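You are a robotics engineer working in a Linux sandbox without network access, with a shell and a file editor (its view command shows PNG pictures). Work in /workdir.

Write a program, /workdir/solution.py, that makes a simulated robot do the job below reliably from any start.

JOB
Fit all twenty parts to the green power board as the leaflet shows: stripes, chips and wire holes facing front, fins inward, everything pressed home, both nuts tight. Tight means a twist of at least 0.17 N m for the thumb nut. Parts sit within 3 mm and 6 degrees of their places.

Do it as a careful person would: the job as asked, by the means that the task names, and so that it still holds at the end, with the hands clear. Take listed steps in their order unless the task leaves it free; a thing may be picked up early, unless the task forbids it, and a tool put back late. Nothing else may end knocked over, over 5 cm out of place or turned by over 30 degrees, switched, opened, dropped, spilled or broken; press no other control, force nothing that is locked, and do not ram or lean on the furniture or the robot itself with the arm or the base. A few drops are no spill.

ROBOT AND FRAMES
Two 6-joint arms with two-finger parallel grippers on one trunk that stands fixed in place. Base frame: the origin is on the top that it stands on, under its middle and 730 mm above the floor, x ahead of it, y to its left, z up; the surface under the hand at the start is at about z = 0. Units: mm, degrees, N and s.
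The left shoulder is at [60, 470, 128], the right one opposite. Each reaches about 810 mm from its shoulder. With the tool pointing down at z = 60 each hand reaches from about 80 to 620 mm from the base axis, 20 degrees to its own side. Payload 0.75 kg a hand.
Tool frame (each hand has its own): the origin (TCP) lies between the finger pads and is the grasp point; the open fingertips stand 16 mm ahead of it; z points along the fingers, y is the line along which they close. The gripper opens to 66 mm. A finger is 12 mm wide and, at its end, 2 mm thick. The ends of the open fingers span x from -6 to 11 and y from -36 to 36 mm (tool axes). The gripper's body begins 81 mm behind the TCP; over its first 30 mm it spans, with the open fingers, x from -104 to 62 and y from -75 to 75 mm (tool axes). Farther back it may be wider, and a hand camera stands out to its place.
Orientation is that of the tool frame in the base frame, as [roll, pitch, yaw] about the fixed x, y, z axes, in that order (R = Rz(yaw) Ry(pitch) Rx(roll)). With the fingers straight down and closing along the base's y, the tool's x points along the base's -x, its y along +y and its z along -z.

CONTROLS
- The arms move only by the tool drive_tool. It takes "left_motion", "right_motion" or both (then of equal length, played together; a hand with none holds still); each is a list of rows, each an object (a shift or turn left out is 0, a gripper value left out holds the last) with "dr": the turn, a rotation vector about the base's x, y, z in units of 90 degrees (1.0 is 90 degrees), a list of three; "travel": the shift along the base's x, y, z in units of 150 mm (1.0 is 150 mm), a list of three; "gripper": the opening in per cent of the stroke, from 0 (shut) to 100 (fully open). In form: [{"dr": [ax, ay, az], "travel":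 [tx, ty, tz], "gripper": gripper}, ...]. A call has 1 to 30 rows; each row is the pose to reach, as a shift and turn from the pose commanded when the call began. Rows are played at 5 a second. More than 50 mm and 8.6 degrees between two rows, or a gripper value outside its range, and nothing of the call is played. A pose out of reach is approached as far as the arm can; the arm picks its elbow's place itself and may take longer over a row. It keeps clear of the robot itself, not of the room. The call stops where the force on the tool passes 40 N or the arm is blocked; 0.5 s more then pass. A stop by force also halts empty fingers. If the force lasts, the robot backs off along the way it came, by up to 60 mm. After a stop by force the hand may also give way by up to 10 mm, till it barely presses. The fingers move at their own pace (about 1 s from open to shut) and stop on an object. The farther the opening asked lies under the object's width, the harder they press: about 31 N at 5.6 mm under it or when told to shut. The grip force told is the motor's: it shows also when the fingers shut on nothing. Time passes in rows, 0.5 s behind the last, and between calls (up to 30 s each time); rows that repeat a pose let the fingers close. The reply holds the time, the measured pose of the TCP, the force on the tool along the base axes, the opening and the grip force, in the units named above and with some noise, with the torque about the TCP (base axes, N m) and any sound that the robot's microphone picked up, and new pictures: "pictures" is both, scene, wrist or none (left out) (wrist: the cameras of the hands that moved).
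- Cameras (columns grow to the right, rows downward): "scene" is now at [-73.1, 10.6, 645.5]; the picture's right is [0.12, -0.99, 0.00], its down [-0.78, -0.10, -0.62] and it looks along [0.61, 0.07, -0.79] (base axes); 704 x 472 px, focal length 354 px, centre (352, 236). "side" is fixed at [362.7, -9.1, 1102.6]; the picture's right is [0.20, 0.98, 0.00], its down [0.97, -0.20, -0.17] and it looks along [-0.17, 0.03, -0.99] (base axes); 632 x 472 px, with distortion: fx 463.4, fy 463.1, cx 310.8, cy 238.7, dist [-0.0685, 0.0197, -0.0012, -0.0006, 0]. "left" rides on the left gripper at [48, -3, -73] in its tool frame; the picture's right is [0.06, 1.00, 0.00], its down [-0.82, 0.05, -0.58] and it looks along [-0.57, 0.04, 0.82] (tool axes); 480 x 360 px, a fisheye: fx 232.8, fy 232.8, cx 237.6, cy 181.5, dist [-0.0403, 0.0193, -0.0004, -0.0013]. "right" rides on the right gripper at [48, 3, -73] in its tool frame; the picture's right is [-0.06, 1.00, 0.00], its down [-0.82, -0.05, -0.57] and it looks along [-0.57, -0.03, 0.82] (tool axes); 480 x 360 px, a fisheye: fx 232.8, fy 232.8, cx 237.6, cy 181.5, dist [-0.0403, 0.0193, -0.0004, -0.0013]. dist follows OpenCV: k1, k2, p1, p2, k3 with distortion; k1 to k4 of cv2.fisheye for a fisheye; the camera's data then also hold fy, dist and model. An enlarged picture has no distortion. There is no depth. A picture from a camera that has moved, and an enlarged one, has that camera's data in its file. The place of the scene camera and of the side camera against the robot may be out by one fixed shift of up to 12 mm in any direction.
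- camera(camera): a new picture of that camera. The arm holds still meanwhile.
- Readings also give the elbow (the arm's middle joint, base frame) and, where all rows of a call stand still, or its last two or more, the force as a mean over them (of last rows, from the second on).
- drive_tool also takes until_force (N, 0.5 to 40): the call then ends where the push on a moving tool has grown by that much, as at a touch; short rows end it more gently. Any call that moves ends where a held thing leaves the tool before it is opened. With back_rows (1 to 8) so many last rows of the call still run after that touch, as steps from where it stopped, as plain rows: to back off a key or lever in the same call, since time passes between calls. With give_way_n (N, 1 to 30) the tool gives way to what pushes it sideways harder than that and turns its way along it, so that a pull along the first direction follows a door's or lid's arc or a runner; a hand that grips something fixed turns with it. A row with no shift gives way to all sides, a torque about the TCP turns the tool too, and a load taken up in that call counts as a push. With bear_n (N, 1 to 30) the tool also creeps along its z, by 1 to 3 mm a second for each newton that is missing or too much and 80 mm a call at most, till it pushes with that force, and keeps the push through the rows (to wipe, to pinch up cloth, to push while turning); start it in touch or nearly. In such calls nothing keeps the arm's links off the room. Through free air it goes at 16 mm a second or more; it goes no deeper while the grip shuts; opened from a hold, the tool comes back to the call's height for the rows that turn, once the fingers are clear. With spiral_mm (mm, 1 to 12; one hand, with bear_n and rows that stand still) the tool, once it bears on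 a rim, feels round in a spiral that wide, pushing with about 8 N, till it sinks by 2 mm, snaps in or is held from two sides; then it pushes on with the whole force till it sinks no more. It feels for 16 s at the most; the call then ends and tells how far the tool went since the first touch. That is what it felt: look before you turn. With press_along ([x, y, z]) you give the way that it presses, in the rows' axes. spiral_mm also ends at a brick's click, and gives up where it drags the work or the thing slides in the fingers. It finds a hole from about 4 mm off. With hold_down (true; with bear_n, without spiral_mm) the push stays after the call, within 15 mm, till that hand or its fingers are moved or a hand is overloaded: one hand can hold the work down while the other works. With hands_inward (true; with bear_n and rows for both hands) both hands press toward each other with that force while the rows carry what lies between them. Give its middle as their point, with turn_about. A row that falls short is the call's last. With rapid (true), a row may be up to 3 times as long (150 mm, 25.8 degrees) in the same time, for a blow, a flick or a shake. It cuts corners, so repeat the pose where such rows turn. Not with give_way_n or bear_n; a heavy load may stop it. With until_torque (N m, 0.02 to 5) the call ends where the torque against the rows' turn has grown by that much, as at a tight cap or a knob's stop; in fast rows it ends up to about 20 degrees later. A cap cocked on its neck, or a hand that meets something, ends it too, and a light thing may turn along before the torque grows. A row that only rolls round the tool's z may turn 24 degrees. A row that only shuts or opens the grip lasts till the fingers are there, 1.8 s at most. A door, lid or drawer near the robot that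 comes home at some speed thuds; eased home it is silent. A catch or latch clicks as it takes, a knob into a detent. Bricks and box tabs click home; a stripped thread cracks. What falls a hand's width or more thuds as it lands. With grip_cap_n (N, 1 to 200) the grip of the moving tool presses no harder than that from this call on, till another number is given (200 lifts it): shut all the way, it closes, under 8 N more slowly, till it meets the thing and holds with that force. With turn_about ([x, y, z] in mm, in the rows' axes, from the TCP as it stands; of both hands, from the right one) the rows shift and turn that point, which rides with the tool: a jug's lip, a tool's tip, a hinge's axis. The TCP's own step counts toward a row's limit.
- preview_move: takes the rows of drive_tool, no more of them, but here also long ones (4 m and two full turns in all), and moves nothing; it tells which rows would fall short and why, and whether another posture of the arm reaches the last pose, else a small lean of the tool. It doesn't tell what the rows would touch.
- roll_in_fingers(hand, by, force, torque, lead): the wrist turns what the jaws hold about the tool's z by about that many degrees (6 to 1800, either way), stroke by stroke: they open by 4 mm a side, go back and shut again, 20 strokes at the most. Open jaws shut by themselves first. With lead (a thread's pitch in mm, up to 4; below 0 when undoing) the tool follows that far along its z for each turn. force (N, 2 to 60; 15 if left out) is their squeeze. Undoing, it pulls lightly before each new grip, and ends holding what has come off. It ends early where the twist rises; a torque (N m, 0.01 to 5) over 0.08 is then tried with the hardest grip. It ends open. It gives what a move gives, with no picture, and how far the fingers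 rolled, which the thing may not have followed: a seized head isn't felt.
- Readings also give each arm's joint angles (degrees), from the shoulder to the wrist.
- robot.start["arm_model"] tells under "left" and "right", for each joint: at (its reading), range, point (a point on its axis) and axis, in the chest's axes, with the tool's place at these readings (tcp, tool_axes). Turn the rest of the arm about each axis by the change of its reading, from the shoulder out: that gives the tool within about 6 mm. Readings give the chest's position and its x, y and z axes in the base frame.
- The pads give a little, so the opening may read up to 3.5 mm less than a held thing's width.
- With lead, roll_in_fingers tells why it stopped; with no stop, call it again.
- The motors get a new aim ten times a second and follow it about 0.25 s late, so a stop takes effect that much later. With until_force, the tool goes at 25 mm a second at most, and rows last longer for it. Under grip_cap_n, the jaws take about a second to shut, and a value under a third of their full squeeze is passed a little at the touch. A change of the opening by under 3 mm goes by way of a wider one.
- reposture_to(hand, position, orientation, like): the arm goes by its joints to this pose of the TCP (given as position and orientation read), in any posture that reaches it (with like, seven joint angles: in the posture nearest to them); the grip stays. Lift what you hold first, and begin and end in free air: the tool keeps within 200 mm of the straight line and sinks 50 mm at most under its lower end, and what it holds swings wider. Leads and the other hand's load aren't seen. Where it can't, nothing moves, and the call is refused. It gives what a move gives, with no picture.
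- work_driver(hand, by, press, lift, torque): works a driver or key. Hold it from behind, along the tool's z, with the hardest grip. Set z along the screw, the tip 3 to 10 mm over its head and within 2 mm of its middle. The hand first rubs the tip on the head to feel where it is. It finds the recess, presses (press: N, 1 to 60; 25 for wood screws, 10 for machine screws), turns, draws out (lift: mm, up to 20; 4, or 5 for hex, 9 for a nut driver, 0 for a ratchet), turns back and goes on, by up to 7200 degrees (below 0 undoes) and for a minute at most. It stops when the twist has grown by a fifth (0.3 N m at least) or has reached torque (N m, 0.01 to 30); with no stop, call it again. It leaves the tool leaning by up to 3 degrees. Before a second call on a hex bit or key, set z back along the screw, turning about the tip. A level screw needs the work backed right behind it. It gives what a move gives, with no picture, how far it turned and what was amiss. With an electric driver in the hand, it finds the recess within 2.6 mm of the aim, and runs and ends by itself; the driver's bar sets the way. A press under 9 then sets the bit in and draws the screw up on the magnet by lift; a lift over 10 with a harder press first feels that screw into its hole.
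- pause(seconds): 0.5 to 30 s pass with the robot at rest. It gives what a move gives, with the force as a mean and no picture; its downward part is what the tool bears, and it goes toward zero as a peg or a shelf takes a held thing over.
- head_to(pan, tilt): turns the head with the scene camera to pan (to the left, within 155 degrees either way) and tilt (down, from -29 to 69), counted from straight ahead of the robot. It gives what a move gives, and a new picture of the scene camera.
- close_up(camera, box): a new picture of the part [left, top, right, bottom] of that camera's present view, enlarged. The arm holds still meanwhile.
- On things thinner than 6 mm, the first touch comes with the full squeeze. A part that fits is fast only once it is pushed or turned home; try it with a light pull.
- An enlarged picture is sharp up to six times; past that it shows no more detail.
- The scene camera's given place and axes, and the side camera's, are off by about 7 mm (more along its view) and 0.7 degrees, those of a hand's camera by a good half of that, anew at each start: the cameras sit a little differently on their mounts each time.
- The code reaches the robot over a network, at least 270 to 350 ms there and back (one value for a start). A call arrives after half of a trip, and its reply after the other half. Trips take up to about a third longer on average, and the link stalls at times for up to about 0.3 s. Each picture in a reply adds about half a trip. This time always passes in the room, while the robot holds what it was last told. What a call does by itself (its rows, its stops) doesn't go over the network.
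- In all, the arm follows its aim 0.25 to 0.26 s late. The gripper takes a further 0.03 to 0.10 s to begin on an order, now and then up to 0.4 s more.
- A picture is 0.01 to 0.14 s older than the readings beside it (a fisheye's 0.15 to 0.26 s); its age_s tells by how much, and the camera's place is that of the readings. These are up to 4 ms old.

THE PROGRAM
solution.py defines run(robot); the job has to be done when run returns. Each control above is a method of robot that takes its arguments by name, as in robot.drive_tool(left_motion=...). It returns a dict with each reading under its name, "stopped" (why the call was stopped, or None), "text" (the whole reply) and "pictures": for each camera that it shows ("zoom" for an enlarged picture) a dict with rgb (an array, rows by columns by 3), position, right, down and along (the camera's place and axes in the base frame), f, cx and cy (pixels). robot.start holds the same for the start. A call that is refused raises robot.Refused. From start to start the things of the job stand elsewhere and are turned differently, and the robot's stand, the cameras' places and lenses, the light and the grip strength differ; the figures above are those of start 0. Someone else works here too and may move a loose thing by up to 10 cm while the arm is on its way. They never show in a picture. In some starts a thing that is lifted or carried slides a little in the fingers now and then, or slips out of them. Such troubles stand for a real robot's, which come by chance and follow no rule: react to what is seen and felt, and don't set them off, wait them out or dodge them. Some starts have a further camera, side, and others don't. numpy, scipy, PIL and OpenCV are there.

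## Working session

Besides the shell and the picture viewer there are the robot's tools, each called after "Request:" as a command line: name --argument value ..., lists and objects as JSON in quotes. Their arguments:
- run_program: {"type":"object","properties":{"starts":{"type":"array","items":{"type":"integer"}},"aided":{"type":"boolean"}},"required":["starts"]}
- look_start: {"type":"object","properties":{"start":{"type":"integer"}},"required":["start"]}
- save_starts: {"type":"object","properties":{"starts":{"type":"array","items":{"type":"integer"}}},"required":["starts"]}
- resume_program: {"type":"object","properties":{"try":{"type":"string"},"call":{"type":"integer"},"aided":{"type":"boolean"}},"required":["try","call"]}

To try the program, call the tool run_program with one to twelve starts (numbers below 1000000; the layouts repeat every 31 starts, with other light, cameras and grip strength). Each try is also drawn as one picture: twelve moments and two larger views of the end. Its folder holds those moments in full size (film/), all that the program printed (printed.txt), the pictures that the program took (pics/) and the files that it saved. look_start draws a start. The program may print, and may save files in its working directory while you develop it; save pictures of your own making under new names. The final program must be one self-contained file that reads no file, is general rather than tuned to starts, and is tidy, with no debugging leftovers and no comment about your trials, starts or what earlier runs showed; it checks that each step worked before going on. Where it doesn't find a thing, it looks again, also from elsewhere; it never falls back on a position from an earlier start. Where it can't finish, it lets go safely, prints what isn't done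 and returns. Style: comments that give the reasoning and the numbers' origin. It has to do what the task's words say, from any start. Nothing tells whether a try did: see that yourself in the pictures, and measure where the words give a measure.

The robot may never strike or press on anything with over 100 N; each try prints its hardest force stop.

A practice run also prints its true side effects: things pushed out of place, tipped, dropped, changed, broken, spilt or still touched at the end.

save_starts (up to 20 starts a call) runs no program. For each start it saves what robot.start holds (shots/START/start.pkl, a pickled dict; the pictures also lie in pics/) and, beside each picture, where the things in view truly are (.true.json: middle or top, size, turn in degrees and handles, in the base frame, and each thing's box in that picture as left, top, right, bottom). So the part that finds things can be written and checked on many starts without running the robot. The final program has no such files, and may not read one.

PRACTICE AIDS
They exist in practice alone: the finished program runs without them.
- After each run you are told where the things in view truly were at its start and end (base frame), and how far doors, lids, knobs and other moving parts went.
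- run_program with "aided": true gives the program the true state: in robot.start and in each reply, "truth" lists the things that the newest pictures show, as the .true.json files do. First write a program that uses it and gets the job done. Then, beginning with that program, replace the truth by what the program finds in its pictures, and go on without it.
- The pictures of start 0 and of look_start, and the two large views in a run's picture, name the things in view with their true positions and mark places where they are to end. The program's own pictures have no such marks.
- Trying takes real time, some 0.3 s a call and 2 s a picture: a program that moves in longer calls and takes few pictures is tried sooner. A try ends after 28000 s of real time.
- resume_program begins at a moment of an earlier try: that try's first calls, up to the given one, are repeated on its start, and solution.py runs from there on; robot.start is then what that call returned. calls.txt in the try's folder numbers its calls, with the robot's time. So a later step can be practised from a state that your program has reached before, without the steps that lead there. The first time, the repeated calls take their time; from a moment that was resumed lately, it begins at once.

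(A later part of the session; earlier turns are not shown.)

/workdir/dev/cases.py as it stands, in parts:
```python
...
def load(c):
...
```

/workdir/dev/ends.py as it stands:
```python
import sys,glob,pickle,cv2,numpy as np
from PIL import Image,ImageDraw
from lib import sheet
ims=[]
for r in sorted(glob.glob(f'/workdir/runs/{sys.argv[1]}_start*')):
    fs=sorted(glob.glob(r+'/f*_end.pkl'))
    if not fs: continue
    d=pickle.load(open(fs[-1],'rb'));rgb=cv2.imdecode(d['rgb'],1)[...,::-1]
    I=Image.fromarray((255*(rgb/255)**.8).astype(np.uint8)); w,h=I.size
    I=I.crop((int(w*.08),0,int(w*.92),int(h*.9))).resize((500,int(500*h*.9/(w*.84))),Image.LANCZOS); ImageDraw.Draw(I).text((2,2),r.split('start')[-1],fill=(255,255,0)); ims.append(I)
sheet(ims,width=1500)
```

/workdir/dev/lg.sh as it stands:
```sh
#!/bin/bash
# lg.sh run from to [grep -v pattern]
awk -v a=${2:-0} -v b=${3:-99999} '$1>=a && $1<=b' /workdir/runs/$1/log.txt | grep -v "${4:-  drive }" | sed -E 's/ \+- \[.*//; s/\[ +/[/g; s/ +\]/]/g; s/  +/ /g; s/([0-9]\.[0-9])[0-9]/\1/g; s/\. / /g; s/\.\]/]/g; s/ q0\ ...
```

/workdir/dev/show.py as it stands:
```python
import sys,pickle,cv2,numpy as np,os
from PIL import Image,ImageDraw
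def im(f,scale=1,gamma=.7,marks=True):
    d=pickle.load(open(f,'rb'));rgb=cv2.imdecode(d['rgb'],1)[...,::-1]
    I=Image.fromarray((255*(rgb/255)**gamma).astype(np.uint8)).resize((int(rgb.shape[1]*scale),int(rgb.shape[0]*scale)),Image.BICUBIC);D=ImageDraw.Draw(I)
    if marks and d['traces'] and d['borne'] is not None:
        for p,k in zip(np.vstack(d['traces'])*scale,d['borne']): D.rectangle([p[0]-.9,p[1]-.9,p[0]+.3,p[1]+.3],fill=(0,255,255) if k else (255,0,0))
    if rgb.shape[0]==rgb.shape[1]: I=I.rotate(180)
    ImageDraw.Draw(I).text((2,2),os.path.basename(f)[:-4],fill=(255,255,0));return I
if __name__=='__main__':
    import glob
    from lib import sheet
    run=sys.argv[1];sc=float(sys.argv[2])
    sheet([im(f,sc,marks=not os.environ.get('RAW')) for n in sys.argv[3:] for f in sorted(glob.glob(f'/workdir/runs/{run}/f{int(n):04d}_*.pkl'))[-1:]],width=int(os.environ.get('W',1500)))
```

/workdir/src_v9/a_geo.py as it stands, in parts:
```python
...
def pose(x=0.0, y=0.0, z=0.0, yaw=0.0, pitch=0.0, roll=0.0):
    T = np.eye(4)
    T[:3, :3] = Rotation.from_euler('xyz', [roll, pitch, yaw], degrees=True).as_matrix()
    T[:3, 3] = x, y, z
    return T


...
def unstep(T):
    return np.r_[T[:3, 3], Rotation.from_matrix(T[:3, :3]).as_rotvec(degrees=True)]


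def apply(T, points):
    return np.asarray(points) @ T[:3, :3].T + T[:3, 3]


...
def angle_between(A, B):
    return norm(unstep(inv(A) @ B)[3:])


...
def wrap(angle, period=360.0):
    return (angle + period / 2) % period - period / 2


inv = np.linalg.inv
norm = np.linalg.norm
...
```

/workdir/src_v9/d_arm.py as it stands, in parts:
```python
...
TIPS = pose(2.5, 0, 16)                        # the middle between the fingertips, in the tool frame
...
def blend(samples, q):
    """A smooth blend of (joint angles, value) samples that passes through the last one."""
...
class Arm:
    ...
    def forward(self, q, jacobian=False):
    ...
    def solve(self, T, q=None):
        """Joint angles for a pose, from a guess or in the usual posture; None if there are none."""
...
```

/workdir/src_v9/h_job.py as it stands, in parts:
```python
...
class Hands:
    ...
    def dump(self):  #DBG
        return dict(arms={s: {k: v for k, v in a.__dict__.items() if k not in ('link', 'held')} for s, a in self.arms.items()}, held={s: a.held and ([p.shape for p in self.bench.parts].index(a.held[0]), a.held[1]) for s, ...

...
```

```bash
cd /workdir; W=170 dev/lg.sh 040_start70 335 440 | grep -vE "moved|   sink" | head -90
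```

```text
335 539s fit bearings q.7 677 [0.0 0.4 0.3 -0.0 0.0 -0.0] [0.0 0.4 0.3 -0.0 0.0 -0.0]
335 539s fit part q.9 199 [-0.3 0.7 0.2 0.5 0.5 -0.1] 
335 539s fit part q.9 197 [-0.4 0.7 -4.6 0.6 0.5 -0.1] 
335 539s RESULT rear heat sink q.9 [-0.3 0.7 0.2 0.5 0.5 -0.1]
335 539s GRIP front heat sink [('left', 0.8, 24, [0, 0, 24, 0, 0, 90])]
336 541s repos l 0 {'hand': 'left', 'position': [434.882853252695, 72.1163023051053, 104.3324597764681], 'orientation': [176.3426793242198, 2.721706341723613, 92.14161558
341 553s fit bearings q.9 549 [4.1 -0.2 4.3 -0.0 0.0 0.0] [4.1 -0.2 4.3 -0.0 0.0 0.0]
341 553s fit part q.9 186 [0.0 0.1 -0.1 -0.0 0.0 -0.2] 
343 555s fit bearings q.8 528 [0.2 -0.1 -1.2 -0.1 -0.0 0.0] [0.2 -0.1 -1.2 -0.1 -0.0 0.0]
343 555s fit part q.9 212 [-0.1 -0.0 -0.0 -0.0 0.1 0.1] 
345 559s shut [-0.1 0.2 1.3 -0.0 -0.0 0.1] width 24 23.2
347 561s fit stayed q.9 336 [-0.1 0.2 0.0 0.1 -0.0 -0.0] 
352 575s fit bearings q.8 570 [0.0 -3 1.5 0.1 0.0 -0.1] [0.0 -3 1.5 0.1 0.0 -0.1]
353 575s fit part q.9 275 [0.2 0.0 0.8 -0.0 -0.2 -0.1] 
353 575s hold [0.3 0.0 -0.4 -0.0 -0.1 -0.1]
355 578s fit bearings q.8 547 [-0.2 0.5 -0.7 -0.0 0.0 0.0] [-0.2 0.5 -0.7 -0.0 0.0 0.0]
356 578s fit part q.9 273 [-0.0 -0.0 0.1 0.0 -0.0 -0] 
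356 578s hold [0.3 0.0 -0.3 -0.0 -0.1 -0.1]
358 582s sink [0.2 0.2 0.2 -0.5 -0.4 -0.1] [-3.6 4.6 0.1]
359 584s pressed 6 -0.62800455578008 [-5.3 6.7 6.7] 
361 586s fit bearings q.7 564 [0.0 -0.4 -0.6 -0.0 0.0 -0.0] [0.0 -0.4 -0.6 -0.0 0.0 -0.0]
361 586s fit part q.8 216 [0.0 0.3 0.5 -0.0 -0.1 0.0] 
361 586s fit part q.9 213 [0.0 0.3 -4.4 -0.1 -0.1 0.0] 
361 586s SITS front heat sink q.8 [0.0 0.3 0.5 -0.0 -0.1 0.0]
364 591s fit bearings q.6 758 [0.3 -0.1 0.7 0.0 -0.1 0.0] [0.3 -0.1 0.7 0.0 -0.1 0.0]
364 591s fit part q.9 198 [-0.1 0.0 0.4 -0.6 0.7 0.0] 
364 591s fit part q.9 205 [-0.0 -0.0 -4.4 -0.7 0.5 -0.0] 
364 591s RESULT front heat sink q.9 [-0.1 0.0 0.4 -0.6 0.7 0.0]
364 591s GRIP clamp bar [('left', 9.5, 40, [0, 0, 2, 0, 0, -90])]
368 600s fit bearings q.5 230 [1.0 -0.3 -3.0 -0.1 -2.3 2.7] [-13.3 -34.5 -3.0 -0.1 -2.3 -0.2]
368 600s TROUBLE clamp bar no bearings
372 608s fit search q.9 593 [-0.0 -0.0 -0.3 0.0 0.0 0] 
374 608s fit search q.9 584 [-0.3 2.5 -0.1 -0.0 -0.0 0.3] 
381 608s SPOTS [[432.0, 367.0, 14.0], [439.0, 328.0, 14.0]]
383 608s fit guess q1.0 165 [0 -0 -0 -0 0 0] [np.float64(1.0)]
385 625s fit bearings q.8 554 [0.8 -1.4 1.5 -0.1 -0.1 -0.0] [0.8 -1.4 1.5 -0.1 -0.1 -0.0]
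387 628s fit bearings q.8 598 [2.5 7.5 10.3 0.7 -0.3 0.1] [2.5 7.5 10.3 0.7 -0.3 0.1]
389 631s fit bearings q.9 162 [1.3 6.4 -4.8 0.0 -0.0 0.0] [1.3 6.4 -4.8 0.0 -0.0 0.0]
390 631s doubles [1] [0]
390 631s likeliest [0] [0] 0 0.0 0.0
390 631s fit found q1.0 109 [-0.0 -0 -0 0 -0.0 -0.0] [1 2648.9 1 428.2 361.9 18.4 -0.1 -0 -0.9]
390 631s FOUND clamp bar stray [427.8 361.8 25.1 -9.0 173.9 0.0]
390 631s GRIP clamp bar [('left', 5.1, 40, [0, 0, 2, 0, 0, -90])]
393 642s fit bearings q1.0 99 [-1.0 0.8 -1.7 0.4 0.0 0.0] [-1.0 0.8 -1.7 0.4 0.0 0.0]
394 642s fit part q1.0 263 [0.6 0.3 -2.1 -0.2 5.2 0] 
396 646s fit bearings q1.0 104 [0.4 0.3 -0.4 0.1 -0.1 0.1] [0.4 0.3 -0.4 0.1 -0.1 0.1]
397 646s fit part q1.0 272 [0.5 -0.3 -0.6 -0.2 0.5 -0.0] 
399 651s shut [-0.5 -0.4 0.4 -0.0 -0.1 -0.0] width 40 38.9
403 658s fit bearings q.8 383 [-7.8 4.5 -5.5 0.4 -0.0 0.1] [-7.8 4.5 -5.5 0.4 -0.0 0.1]
404 658s fit part q.9 271 [0.2 -0.0 0.9 0.6 -0.1 0.1] 
404 658s hold [0.8 -0.0 0.4 0.6 -0.0 0.1]
406 661s fit bearings q.8 437 [2.4 -4.8 2.4 0.0 -0.4 -0.0] [2.4 -4.8 2.4 0.0 -0.4 -0.0]
407 661s fit part q.9 274 [0 0.0 0 -0.0 0.0 -0.0] 
407 661s hold [0.8 0.0 0.4 0.6 0.0 0.0]
410 666s sink [0.2 -2.2 18.4 -0.3 0.0 0.1] [1.4 -1.6 3]
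411 668s sink [1.3 -2.8 18.4 -0.8 -0.4 0.0] [0.2 -2.4 4]
412 676s SPIRAL -2.872164200103336
413 679s pressed 6 -2.974203108839446 [5.2 -5.1 18.3] 
415 680s fit bearings q.8 348 [-1.0 -0.2 -1.9 -0.0 0.2 0.1] [-1.0 -0.2 -1.9 -0.0 0.2 0.1]
415 680s fit part q.9 157 [-0.3 0.3 -0.0 -0.4 -0.7 -0] 
415 680s fit part q.9 158 [-0.3 0.3 -4.9 -0.3 -0.6 0] 
415 680s SITS clamp bar q.9 [-0.3 0.3 -0.0 -0.4 -0.7 -0]
418 684s fit bearings q.6 631 [3.7 -1.9 0.6 0.0 -0.1 -3.0] [0.2 0.0 0.6 0.0 -0.1 -0.0]
418 684s fit part q.9 145 [-0.3 0.4 -0.6 -0.6 0.1 -0.0] 
418 684s fit part q.9 146 [-0.3 0.3 -5.6 -0.6 0.0 -0.0] 
418 684s RESULT clamp bar q.9 [-0.3 0.4 -0.6 -0.6 0.1 -0.0]
419 688s repos l 0 {'hand': 'left', 'position': [409.873479520767, 71.5562217726215, 113.2562537430139], 'orientation': [174.8526489740062, 2.471953669506727, 91.90420275
422 694s GRIP right thumb nut [('left', 1.0, 23, [0, 0, 6, 0, 0, -45])]
425 701s fit bearings q.8 348 [-4.4 -4.6 -1.8 -0.0 0.2 -0.1] [-4.4 -4.6 -1.8 -0.0 0.2 -0.1]
425 701s fit part q1.0 59 [0.0 0.2 -0.0 -0.0 -0.0 0.1] 
427 704s fit bearings q.8 338 [0.4 -0.4 -0.9 0 -0.1 0.0] [0.4 -0.4 -0.9 0 -0.1 0.0]
427 704s fit part q1.0 71 [0.0 0.0 0 -0.0 -0 -0.0] 
429 707s shut [0.2 0.2 1.6 -0.0 -0.1 -0] width 23 21.9
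431 710s fit stayed q.8 283 [-0.3 0.2 -0.0 0.0 0.0 -0.0] 
434 715s fit bearings q.8 454 [-4.5 5.8 -4.2 0.0 -0.3 0.1] [-4.5 5.8 -4.2 0.0 -0.3 0.1]
434 715s TROUBLE right thumb nut no bearings
```

```bash
cd /workdir/dev; python ends.py 040; cat multi.py | head -30
```

```text
"""multi.py scale run:n,n,... run:n ...  (r suffix on n = raw)"""
import sys,glob,os
from show import im
from lib import sheet
sc=float(sys.argv[1]); out=[]
for a in sys.argv[2:]:
    run,ns=a.split(':'); r,s=run.split('_')
    for n in ns.split(','):
        for f in sorted(glob.glob(f'/workdir/runs/{r}_start{s}/f{int(n.rstrip("r")):04d}_*.pkl'))[-1:]: out.append(im(f,sc,marks=not n.endswith('r')))
sheet(out,width=int(os.environ.get('W',1500)))
```

```bash
cd /workdir; W=200 dev/lg.sh 040_start70 430 434 zzz; W=200 dev/lg.sh 040_start70 470 477 zzz; W=200 dev/lg.sh 040_start70 999 1005 zzz;  W=200 dev/lg.sh 040_start70 400 408 zzz; grep -E "^ ?43[1-4][ .:]" runs/040_start70/calls.txt | cut -c1-300; ls runs/040_start70 | grep state | tr '\n' ' '
```

```text
430 710s drive l 6 [314.9, 244.8, 58.9] F [0.0, -0.9, -5.0] o 21.9 30.5 
430 710s moved [-0.8 0.4 -1.0 0.0 0.0 -0.0] sag [0 0.9 0.2 0.0 0.0 -0.0] 
431 710s fit stayed q.8 283 [-0.3 0.2 -0.0 0.0 0.0 -0.0] 
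432 712s drive l 5 [316.1, 245.7, 129.7] F [0.2, -0.3, -4.2] o 21.9 31.0 
432 712s moved [-0.1 -0.5 -2.7 0.1 0.0 -0.2] sag [0.0 1.0 0.4 0.0 -0.1 -0.0] 
433 715s drive l 9 [416.8, 38.8, 133.2] F [-9.5, 12.6, -3.9] o 21.9 31.0 
433 715s moved [-0.1 -0.3 -1.0 -0.1 0.3 -0.1] sag [-0.0 1.2 0.7 -0.0 -0.2 0.0] far
434 715s fit bearings q.8 454 [-4.5 5.8 -4.2 0.0 -0.3 0.1] [-4.5 5.8 -4.2 0.0 -0.3 0.1]
434 715s TROUBLE right thumb nut no bearings
470 778s fit part q.6 209 [0.8 -1.0 -1.7 0.8 -0 0.2] 
471 780s drive l 3 [180.9, 145.8, 23.1] F [-2.4, 6.0, 0.1] o 36.9 0.1 
471 780s moved [-1.1 0.4 -1.0 -0.1 0.3 -0.0] sag [-0.0 0.7 0.4 -0.0 0.0 0.1] 
472 782s drive l 1 [180.9, 144.8, 23.3] F [-1.6, 5.2, -0.1] o 21.0 30.4 
472 782s shut [0.2 0.3 0.8 -0.3 0.3 -0.0] width 23 21.0
473 784s drive l 5 [180.7, 144.4, 46.3] F [-1.3, 0.1, -5.6] o 21.0 30.9 
473 784s moved [0.5 -0.6 -1.4 -0.1 0.0 -0.1] sag [-0.0 0.7 0.4 -0.0 0.0 0.1] 
474 786s drive l 6 [182.2, 144.7, 128.5] F [0.2, -0.9, -3.9] o 21.0 30.8 
474 786s moved [1.4 -0.4 -2.0 -0.0 0.2 -0.4] sag [0.0 1.0 0.3 -0.0 0.0 -0.0] 
475 792s drive l 25 [398.4, 46.6, 135.9] F [-8.7, 10.0, -3.0] o 21.0 31.1 
476 794s drive l 4 [416.5, 39.2, 136.2] F [-10.4, 12.4, -4.6] o 21.0 30.7 
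476 794s moved [-0.3 0.5 -1.1 0.4 -0.1 -0.1] sag [-0.0 1.2 0.7 -0.0 -0.2 0.0] far
477 794s fit bearings q.8 447 [-6.5 11.5 -7.0 0.0 -0.6 0.4] [-6.5 11.5 -7.0 0.0 -0.6 0.4]
477 794s TROUBLE right thumb nut no bearings
999 1869s fit part q.7 216 [-0.0 -0.0 0.5 -0.1 0.1 -0.0] 
1000 1872s drive l 3 [184.8, 149.1, 23.5] F [1.6, -1.2, 3.1] o 36.8 0.1 
1000 1872s moved [0.5 -0.6 -0.5 0.1 -0.1 -0.1] sag [-0.0 1 0.2 -0.0 0.0 0.0] 
1001 1874s drive l 1 [184.8, 148.6, 22.5] F [0.8, -3.4, 7.2] o 20.6 30.8 
1001 1874s shut [-0.4 -1.1 1.5 1.1 -0.1 0.1] width 23 20.6
1002 1875s drive l 5 [185.5, 148.2, 46.8] F [0.3, 0.7, -5.2] o 20.6 31.0 
1002 1875s moved [0.5 -0.5 0.1 0.0 -0.0 0.0] sag [-0.0 1 0.2 -0.0 0.0 0.0] 
1003 1878s drive l 6 [186.9, 149.7, 133.3] F [0.0, -0.2, -5.2] o 20.4 31.5 
1003 1878s moved [-0.2 0.4 0.3 -0.3 0.0 0.0] sag [-0.0 0.8 0.3 -0 -0.0 0.0] 
1004 1882s drive l 15 [416.5, 41.1, 136.3] F [-10.5, 11.3, -4.1] o 20.4 31.2 
1004 1882s moved [0.4 0.6 -0.9 -0.1 -0.1 -0.0] sag [-0 1.3 0.7 -0.0 -0.2 0.0] far
1005 1882s fit bearings q.8 431 [-6.5 11.8 -7.7 0.4 -0.6 0.6] [-6.5 11.8 -7.7 0.4 -0.6 0.6]
1005 1882s TROUBLE right thumb nut no bearings
400 652s drive l 5 [412.0, 370.1, 55.9] F [-0.4, -0.1, -6.0] o 38.9 31.1 
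400 652s moved [-0.3 -0.2 -1.2 -0.4 0.2 0.0] sag [0.1 0.9 0.3 -0.0 0 0.2] 
401 654s drive l 5 [413.7, 369.9, 130.0] F [-0.2, -0.8, -5.5] o 38.9 30.8 
401 654s moved [0.3 0.7 -0.6 -0.2 -0.1 -0.2] sag [0.0 1.1 0.1 0.0 0.1 -0.0] 
402 658s drive l 11 [417.0, 70.0, 133.0] F [-1.2, 0.7, 1.1] o 38.9 30.8 
402 658s moved [0.1 -0.7 0.3 -0.5 0.0 0.0] sag [-0.0 1.2 0.7 -0.0 -0.2 0.0] far
403 658s fit bearings q.8 383 [-7.8 4.5 -5.5 0.4 -0.0 0.1] [-7.8 4.5 -5.5 0.4 -0.0 0.1]
404 658s fit part q.9 271 [0.2 -0.0 0.9 0.6 -0.1 0.1] 
404 658s hold [0.8 -0.0 0.4 0.6 -0.0 0.1]
405 661s drive l 4 [407.6, 77.6, 109.1] F [9.3, -9.9, 0.1] o 38.9 31.0 
405 661s moved [-0.4 -0.5 -2.1 -0.1 0.4 -0.0] sag [0.0 1.4 0.6 -0.1 -0.0 0.0] 
406 661s fit bearings q.8 437 [2.4 -4.8 2.4 0.0 -0.4 -0.0] [2.4 -4.8 2.4 0.0 -0.4 -0.0]
407 661s fit part q.9 274 [0 0.0 0 -0.0 0.0 -0.0] 
407 661s hold [0.8 0.0 0.4 0.6 0.0 0.0]
408 663s drive l 2 [409.1, 72.4, 110.4] F [-8.0, 8.3, -2.0] o 38.9 30.4 
408 663s moved [-0.3 -0.7 0.6 -0.0 -0.0 0.1] sag [0.0 1.2 0.8 -0.0 -0.0 0.0] 
431 709.9 s close_up
432 712.1 s drive_tool
433 714.8 s drive_tool
434 715.2 s close_up
s0024_before0.state s0058_before1.state s0087_before2.state s0118_before3.state s0147_before4.state s0175_before5.state s0203_before6.state s0234_before7.state s0268_before8.state s0299_before9.state s0335_before10.state s0364_before11.state s0390_stray11.state s0422_before12.state s0463_stray12.state s0508_stray12.state s0563_stray12.state s0615_stray12.state s0677_stray12.state s0722_stray12.state s0768_stray12.state s0812_stray12.state s0856_stray12.state s0925_stray12.state s0992_stray12.state 
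```

View /workdir/tmp/m.png

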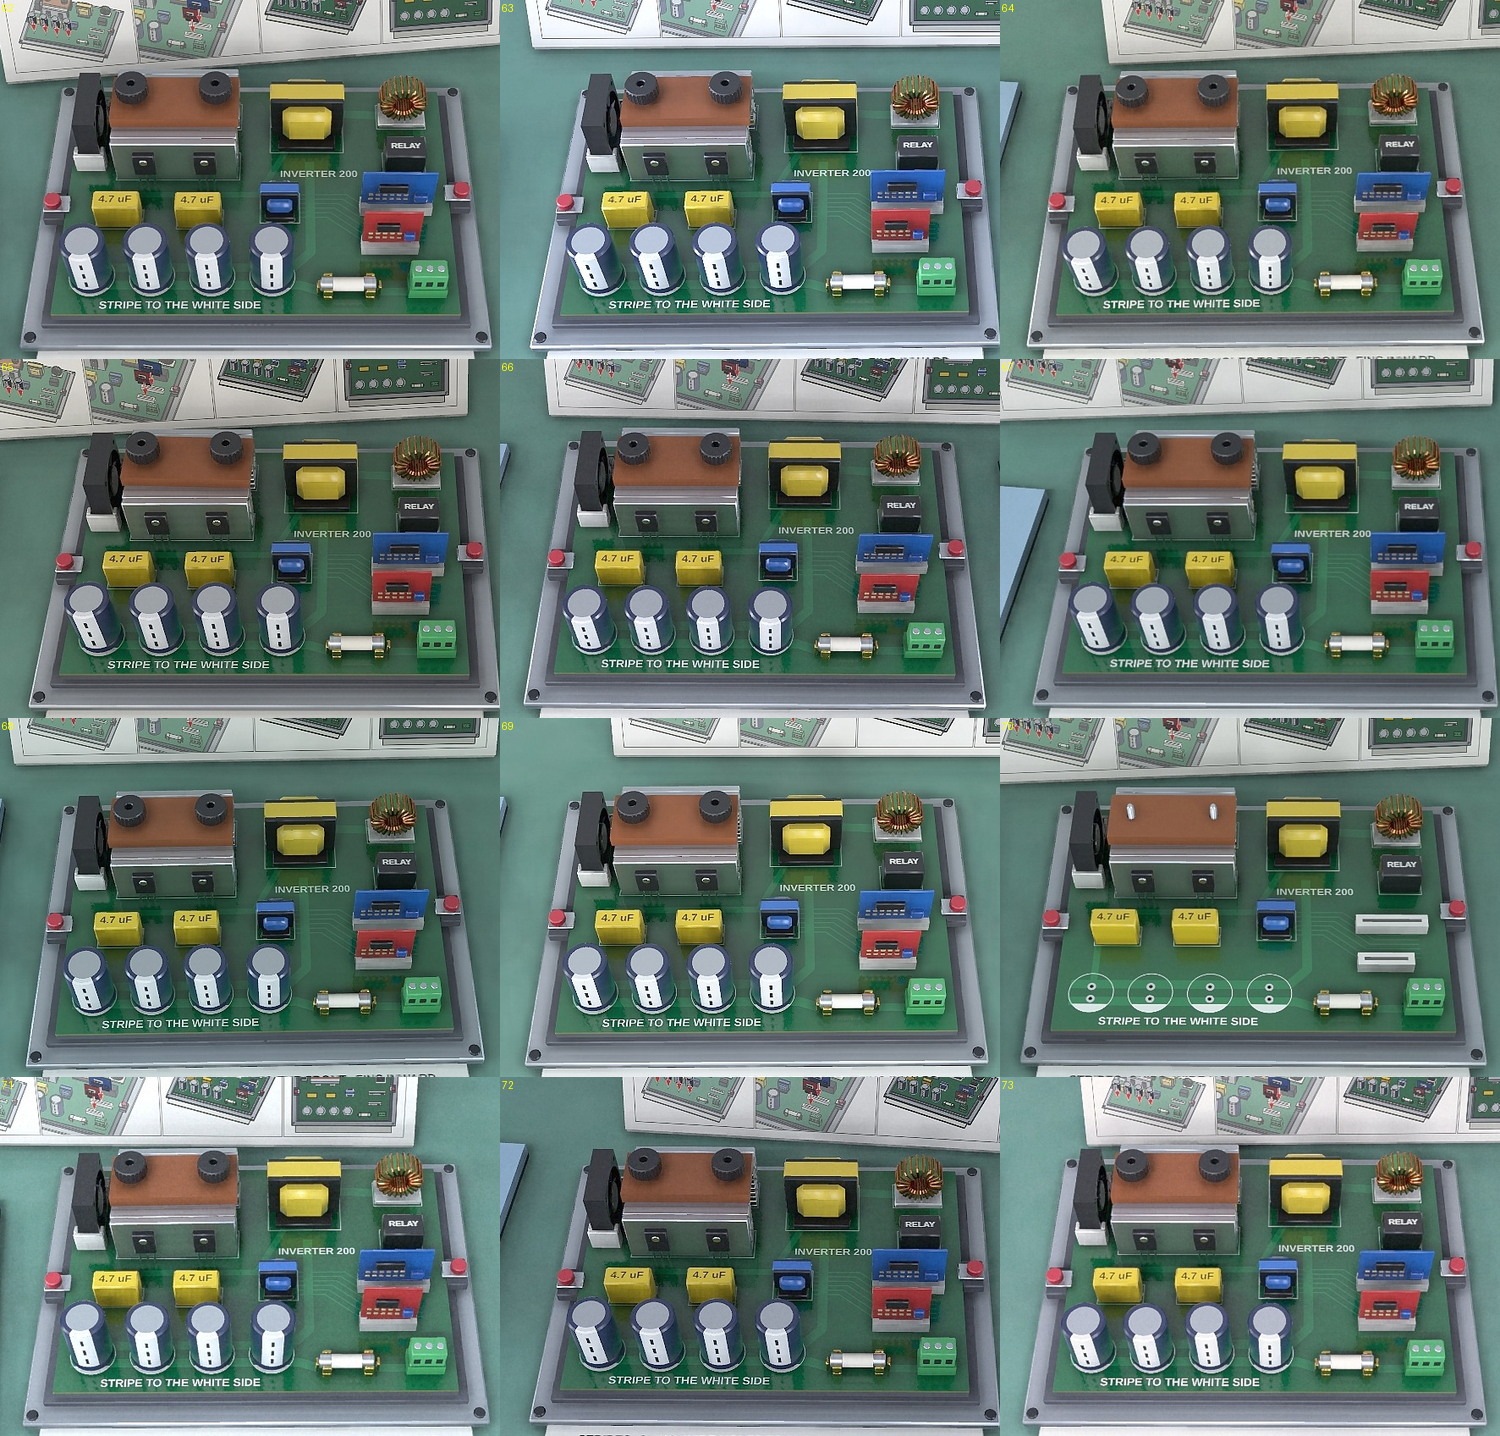

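```bash
cd /workdir/dev; cat lib.py | head -60; cat > reach1.py <<'EOF'
import pickle,glob,numpy as np
np.set_printoptions(precision=1,suppress=True,linewidth=200)
for s in (62,70,71,63):
    f=sorted(glob.glob(f'/workdir/runs/040_start{s}/s*_before1[24].state'))[-1]
    d=pickle.load(open(f,'rb')); fx=d['arms']['left']['fixes']
    print(s,len(fx))
    for q,e in sorted(fx,key=lambda x:x[0][2])[:4]: print('  ',q,e)
    print('   typical',np.median([e for q,e in fx],0))
EOF
python reach1.py
```

```text
import json, os, sys, pickle, glob
import numpy as np
from PIL import Image, ImageDraw
PF='/workdir/dev/params.json'
PV=json.load(open(PF)) if os.path.exists(PF) else {}
USED={}
def P(n,d):
    USED[n]=d
    return PV.get(n,d)
def note(*a):
    if os.environ.get("NOTE"): print("   ",*a,flush=True)
for _f in ('a_geo','b_see','c_models'):
    exec(compile(open(f'/workdir/src/{_f}.py').read(),f'/workdir/src/{_f}.py','exec'))
np.set_printoptions(precision=2,suppress=True,linewidth=160)
def saveP(): json.dump({k:round(float(v),3) for k,v in PV.items()},open(PF,'w'),indent=0,sort_keys=True)
def pic(path):
    path=path.replace('.png','')
    c=json.load(open(path+'.json')); c['rgb']=np.array(Image.open(path+'.png').convert('RGB'))
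    return c
def view(path,T=None):
    c=pic(path); v=View(c,camera_pose(c) if T is None else T); v.name=os.path.basename(path); v.pic=c; return v
def overlay(v,things,others=[],scale=2,gamma=0.7,crop=False,rot=False):
    t=Trace(v,things,others,spacing=3,most=5000)
    im=Image.fromarray((255*(v.pic['rgb']/255)**gamma).astype(np.uint8)).resize(tuple(int(x) for x in v.size*scale),Image.BICUBIC)
    d=ImageDraw.Draw(im)
    if len(t.points):
        o,w=t.measure(5); ok=(w*(np.abs(o)<1.2)).max(1)>0.25
        for p,k in zip(t.pixels*scale,ok): d.rectangle([p[0]-.9,p[1]-.9,p[0]+.4,p[1]+.4],fill=(0,255,255) if k else (255,0,0))
        if crop:
            a=t.pixels.min(0)*scale-25;b=t.pixels.max(0)*scale+25; im=im.crop((*a.astype(int),*b.astype(int)))
    if rot: im=im.rotate(180)
    ImageDraw.Draw(im).text((2,2),v.name,fill=(255,255,0))
    return im
def sheet(ims,out='/workdir/tmp/m.png',width=1500):
    x=y=h=0;pos=[]
    for i in ims:
        if x+i.width>width and x: x=0;y+=h;h=0
        pos.append((x,y));x+=i.width;h=max(h,i.height)
    W=Image.new('RGB',(max(p[0]+i.width for p,i in zip(pos,ims)),y+h))
    for p,i in zip(pos,ims): W.paste(i,p)
    W.save(out)
def bundle(obs,free,iters=(6,4,3,2,1.5,1,1,.8,.8),psig=1.5,verbose=True):
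    """obs: dicts(view, make (-> solids, world frame), others, group (shared camera step), sigma, pivot)."""
    groups=[]
    for o in obs:
        if o['group'] not in groups: groups.append(o['group'])
    G=len(groups); n=len(free); acc={g:np.zeros(6) for g in groups}
    p0=np.array([PV.get(k,USED[k]) for k in free],float)
    for k,v in zip(free,p0): PV[k]=v
    for blur in iters:
        cache={}
        for o in obs:
            m=o['make']
            if m not in cache:
                sh=Shape(m()); D=[]
                for k in free:
                    PV[k]+=.01; D.append((np.vstack([s.points for s in m()])-sh.points)/.01); PV[k]-=.01
                cache[m]=(sh,np.array(D).reshape(n,-1,3))
        rows=[];offs=[];wts=[]
        for o in obs:
62 66
   [51.7 43.2 42.2 -3.2 93.7  2.6] [-1.3 -2.9  5.2  3.2 -1.3  2.9]
   [51.7 43.3 45.2 -2.9 90.3  2.6] [-1.2 -3.   5.4  3.  -1.5  3. ]
   [ 51.5  42.1  47.7  -2.7  89.  -73.3] [-1.3 -2.4  3.9  3.1 -0.5  2.8]
   [51.5 42.6 49.3 -2.8 86.4  2.5] [-1.2 -2.7  4.7  3.1 -1.1  3. ]
   typical [-1.3 -1.6  2.6  3.   0.1  2.9]
70 10
   [ 48.3  39.   49.2  -0.3  91.4 -39.5] [ -0.8   6.6 -11.9   1.    5.6  -3.5]
   [ 49.1  36.   59.2  -1.7  84.5 -38.6] [-1.1  5.1 -8.7  1.4  4.2 -3.8]
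   [ 49.7  34.4  64.3  -2.8  78.1 -37.9] [-1.1  4.7 -8.   1.3  3.9 -3.8]
   [ 49.7  35.4  65.4  -2.8  76.1 -37.9] [-1.   4.6 -8.   1.2  3.9 -3.8]
   typical [-0.8  4.1 -6.2  1.2  3.  -3.5]
71 78
   [50.4 47.6 36.9 -1.  98.4  5.8] [ 0.  -0.5  0.6  0.8 -1.1 -0.2]
   [50.2 45.9 37.2 -0.9 98.5  5.7] [-0.1 -0.2  0.2  1.  -0.9 -0.2]
   [ 50.3  43.4  45.3  -1.8  92.8 116.3] [-0.2  0.9 -1.7  1.5  0.4 -0.4]
   [50.4 44.2 46.3 -1.2 90.3  6.2] [-0.  -0.5  0.6  0.9 -1.2 -0.2]
   typical [-0.  -0.1  0.1  1.  -0.8 -0.2]
63 67
   [44.8 30.1 64.1  5.6 84.  -5.6] [ 0.6  2.4 -3.2 -5.6  2.4  6.7]
   [ 44.5  30.6  66.9   6.   81.6 138.4] [ 1.   2.6 -3.7 -6.3  2.6  7.3]
   [44.8 30.3 67.3  5.9 80.2 -5.9] [ 0.6  2.  -2.6 -5.7  2.   6.9]
   [ 44.6  31.4  67.8   5.4  79.4 149.1] [ 0.8  2.8 -4.  -6.1  2.9  7.6]
   typical [ 0.8  2.1 -2.7 -5.8  2.1  7.3]
```

```bash
cd /workdir/dev; cat off.py | head -50; sed -n 1,75p ../src/a_geo.py
```

```text
"""Offline access to saved fits of a run."""
from lib import *
import re
def note(*a):
    if os.environ.get("NOTE"): print("   ",*a,flush=True)
def dbg_fit(*a,**k): pass
class DBG: all=False
for _f in ('d_arm','e_kit','f_bench','g_plan','h_job'):
    exec(compile(open(f'/workdir/src/{_f}.py').read(),f'/workdir/src/{_f}.py','exec'))
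def unpack(d):
    rgb=cv2.imdecode(d['rgb'],1)[...,::-1].copy()
    p=dict(rgb=rgb,f=d['f'],cx=d['centre'][0],cy=d['centre'][1]); v=View(p,d['T']); v.pic=p; v.name=''; return v
def saved(f):
    v=unpack(pickle.load(open(f,'rb'))); v.name=f.split('runs/')[-1][:-4]; return v
def shot(run,n):
    return saved(sorted(glob.glob(f'/workdir/runs/{run}/f{n:04d}_*.pkl'))[-1])
def state(run,k):
    return pickle.load(open(sorted(glob.glob(f'/workdir/runs/{run}/s*_'+(f'before{k}' if isinstance(k,int) else k)+'.state'))[0],'rb'))
def vec(l): return np.array(re.search(r'\[([^\]]*)\]',l).group(1).split(),float)
def section(run,name):
    out=[];on=False
    for l in open(f'/workdir/runs/{run}/log.txt'):
        if ' GRIP ' in l: on=name in l
        if on: out.append(l)
    return out
def job_from(d):
    job=Job.__new__(Job); job.link=None; b=job.bench=Bench(None); job.arms={}
    if 'rest' in d:
        r=d['rest']; b.T=dict(board=r['board_T'],**r['mat_T']); b.head,b.eye=r['head'],r['eye']
    else:
        b.__dict__.update(d['bench']); b.first_views=[unpack(v) for v in d['views']]
    for p,st in zip(b.parts,d['parts']): p.T,p.state=st[0],st[1].replace('loose','packed')
    for side,v in d['arms'].items():
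        a=job.arms[side]=Arm.__new__(Arm); a.__dict__.update(v); a.held=None; a.sense=np.sign(a.axes[0,2]); a.ready=pose(270,-270*a.sense,230)@DOWN
    return job
import collections
import contextlib
import functools
import itertools

import cv2
import numpy as np
from scipy.spatial import ConvexHull
from scipy.spatial.distance import cdist
from scipy.spatial.transform import Rotation


# ------------------------------------------------------------------------------------------------
# Poses are 4 x 4 matrices, in millimetres. Angles are in degrees unless a name says otherwise.
# ------------------------------------------------------------------------------------------------

def pose(x=0.0, y=0.0, z=0.0, yaw=0.0, pitch=0.0, roll=0.0):
    T = np.eye(4)
    T[:3, :3] = Rotation.from_euler('xyz', [roll, pitch, yaw], degrees=True).as_matrix()
    T[:3, 3] = x, y, z
    return T


def step(d):
    """The pose of a shift d[:3] and a rotation vector d[3:]."""
    T = np.eye(4)
    T[:3, :3] = Rotation.from_rotvec(d[3:], degrees=True).as_matrix()
    T[:3, 3] = d[:3]
    return T


def unstep(T):
    return np.r_[T[:3, 3], Rotation.from_matrix(T[:3, :3]).as_rotvec(degrees=True)]


def apply(T, points):
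    return np.asarray(points) @ T[:3, :3].T + T[:3, 3]


def raised(T, by):
    return pose(z=by) @ T


def yaw_of(T):
    return np.degrees(np.arctan2(T[1, 0], T[0, 0]))


def angle_between(A, B):
    return norm(unstep(inv(A) @ B)[3:])


def slant(a, b):
    """The angle between two unit vectors."""
    return np.degrees(np.arccos(np.clip(np.dot(a, b), -1, 1)))


def wrap(angle, period=360.0):
    return (angle + period / 2) % period - period / 2


inv = np.linalg.inv
norm = np.linalg.norm


# ------------------------------------------------------------------------------------------------
# Things are modelled as coloured convex solids; prints and holes are very flat solids on top.
# ------------------------------------------------------------------------------------------------

class Solid:
    """The convex hull of some points. One that isn't `traced` only hides what lies behind it."""

    def __init__(self, points, colour, traced=True):
        self.points, self.colour, self.traced = np.asarray(points, float), colour, traced

    def moved(self, T):
```

```bash
cd /workdir/dev; cat > errm.py <<'EOF'
from off import *
seqs=[]
for run in sorted(glob.glob('/workdir/runs/040_*'))+sorted(glob.glob('/workdir/runs/036_*')):
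    fs=sorted(glob.glob(run+'/s*_before*.state')); f=fs[-1] if '040_start70' not in run else [f for f in fs if 'before11' in f][0]
    d=pickle.load(open(f,'rb'))
    for side,v in d['arms'].items():
        a=Arm.__new__(Arm); a.__dict__.update(v); a.sense=np.sign(a.axes[0,2])
        if len(a.fixes)>12: seqs.append((run[-11:],a,[(q,a.forward(q+e)) for q,e in a.fixes]))
pickle.dump([(n,a.__dict__,s) for n,a,s in seqs],open('/workdir/tmp/seqs.pkl','wb'))
def split(a,q,T,ratio,e=None):
    if ratio==0: return np.r_[wrap(a.solve(T,q)-q),0,0,0]
    e=np.zeros(9); w=np.r_[np.ones(6),[ratio]*3]
    for _ in range(6):
        now,J=a.forward(q+e[:6],True); now=pose(*e[6:])@now
        J=np.c_[J,np.eye(6)[:,:3]]
        miss=np.r_[T[:3,3]-now[:3,3],unstep(T@inv(now))[3:]]
        e=w*(np.linalg.pinv(J*w)@(miss+J@e))
    return e
def blend9(samples,q):
    return blend(samples,q)
for ratio in (0,2,4,8,16,40):
    near=[];far=[];first=[];big=[]
    for n,a,s in seqs:
        fx=[]
        for k,(q,T) in enumerate(s):
            if fx:
                e=blend(fx,q); p=pose(*e[6:])@a.forward(q+e[:6])
                m=(norm(apply(p,TIPS[:3,3])-apply(T,TIPS[:3,3])),angle_between(p,T))
                (first if k<3 else far if np.abs(q-fx[-1][0]).max()>15 else near).append(m)
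            fx.append((q,split(a,q,T,ratio)))
        big.append(np.abs([e for _,e in fx]).max(0))
    print(ratio,*[f'{nm} rms {np.sqrt((np.array(v)**2).mean(0)).round(2)} p99 {np.percentile(np.array(v)[:,0],99):.1f}' for nm,v in (('first',first),('far',far),('near',near))],np.max(big,0).round(0),flush=True)
EOF
python errm.py
```

```text
0 first rms [7.41 0.71] p99 19.2 far rms [2.89 0.45] p99 7.5 near rms [0.77 0.24] p99 2.0 [ 8.  9. 18.  7. 12.  9.  0.  0.  0.]
2 first rms [4.85 0.71] p99 10.7 far rms [2.24 0.43] p99 5.9 near rms [0.7  0.24] p99 2.0 [ 5.  3.  4.  7.  5.  7. 11.  9.  5.]
4 first rms [4.17 0.71] p99 11.2 far rms [1.94 0.42] p99 5.8 near rms [0.68 0.24] p99 2.0 [ 4.  2.  2.  7.  4.  6. 19. 17. 10.]
8 first rms [4.63 0.7 ] p99 16.7 far rms [2.02 0.43] p99 6.5 near rms [0.69 0.24] p99 2.0 [ 4.  2.  1.  7.  3.  5. 27. 26. 18.]
16 first rms [5.39 0.7 ] p99 20.9 far rms [2.22 0.44] p99 7.7 near rms [0.71 0.24] p99 2.1 [ 4.  2.  2.  7.  2.  4. 33. 32. 22.]
40 first rms [5.77 0.7 ] p99 22.4 far rms [2.32 0.44] p99 8.1 near rms [0.72 0.24] p99 2.1 [ 4.  2.  2.  7.  2.  4. 36. 35. 23.]
```

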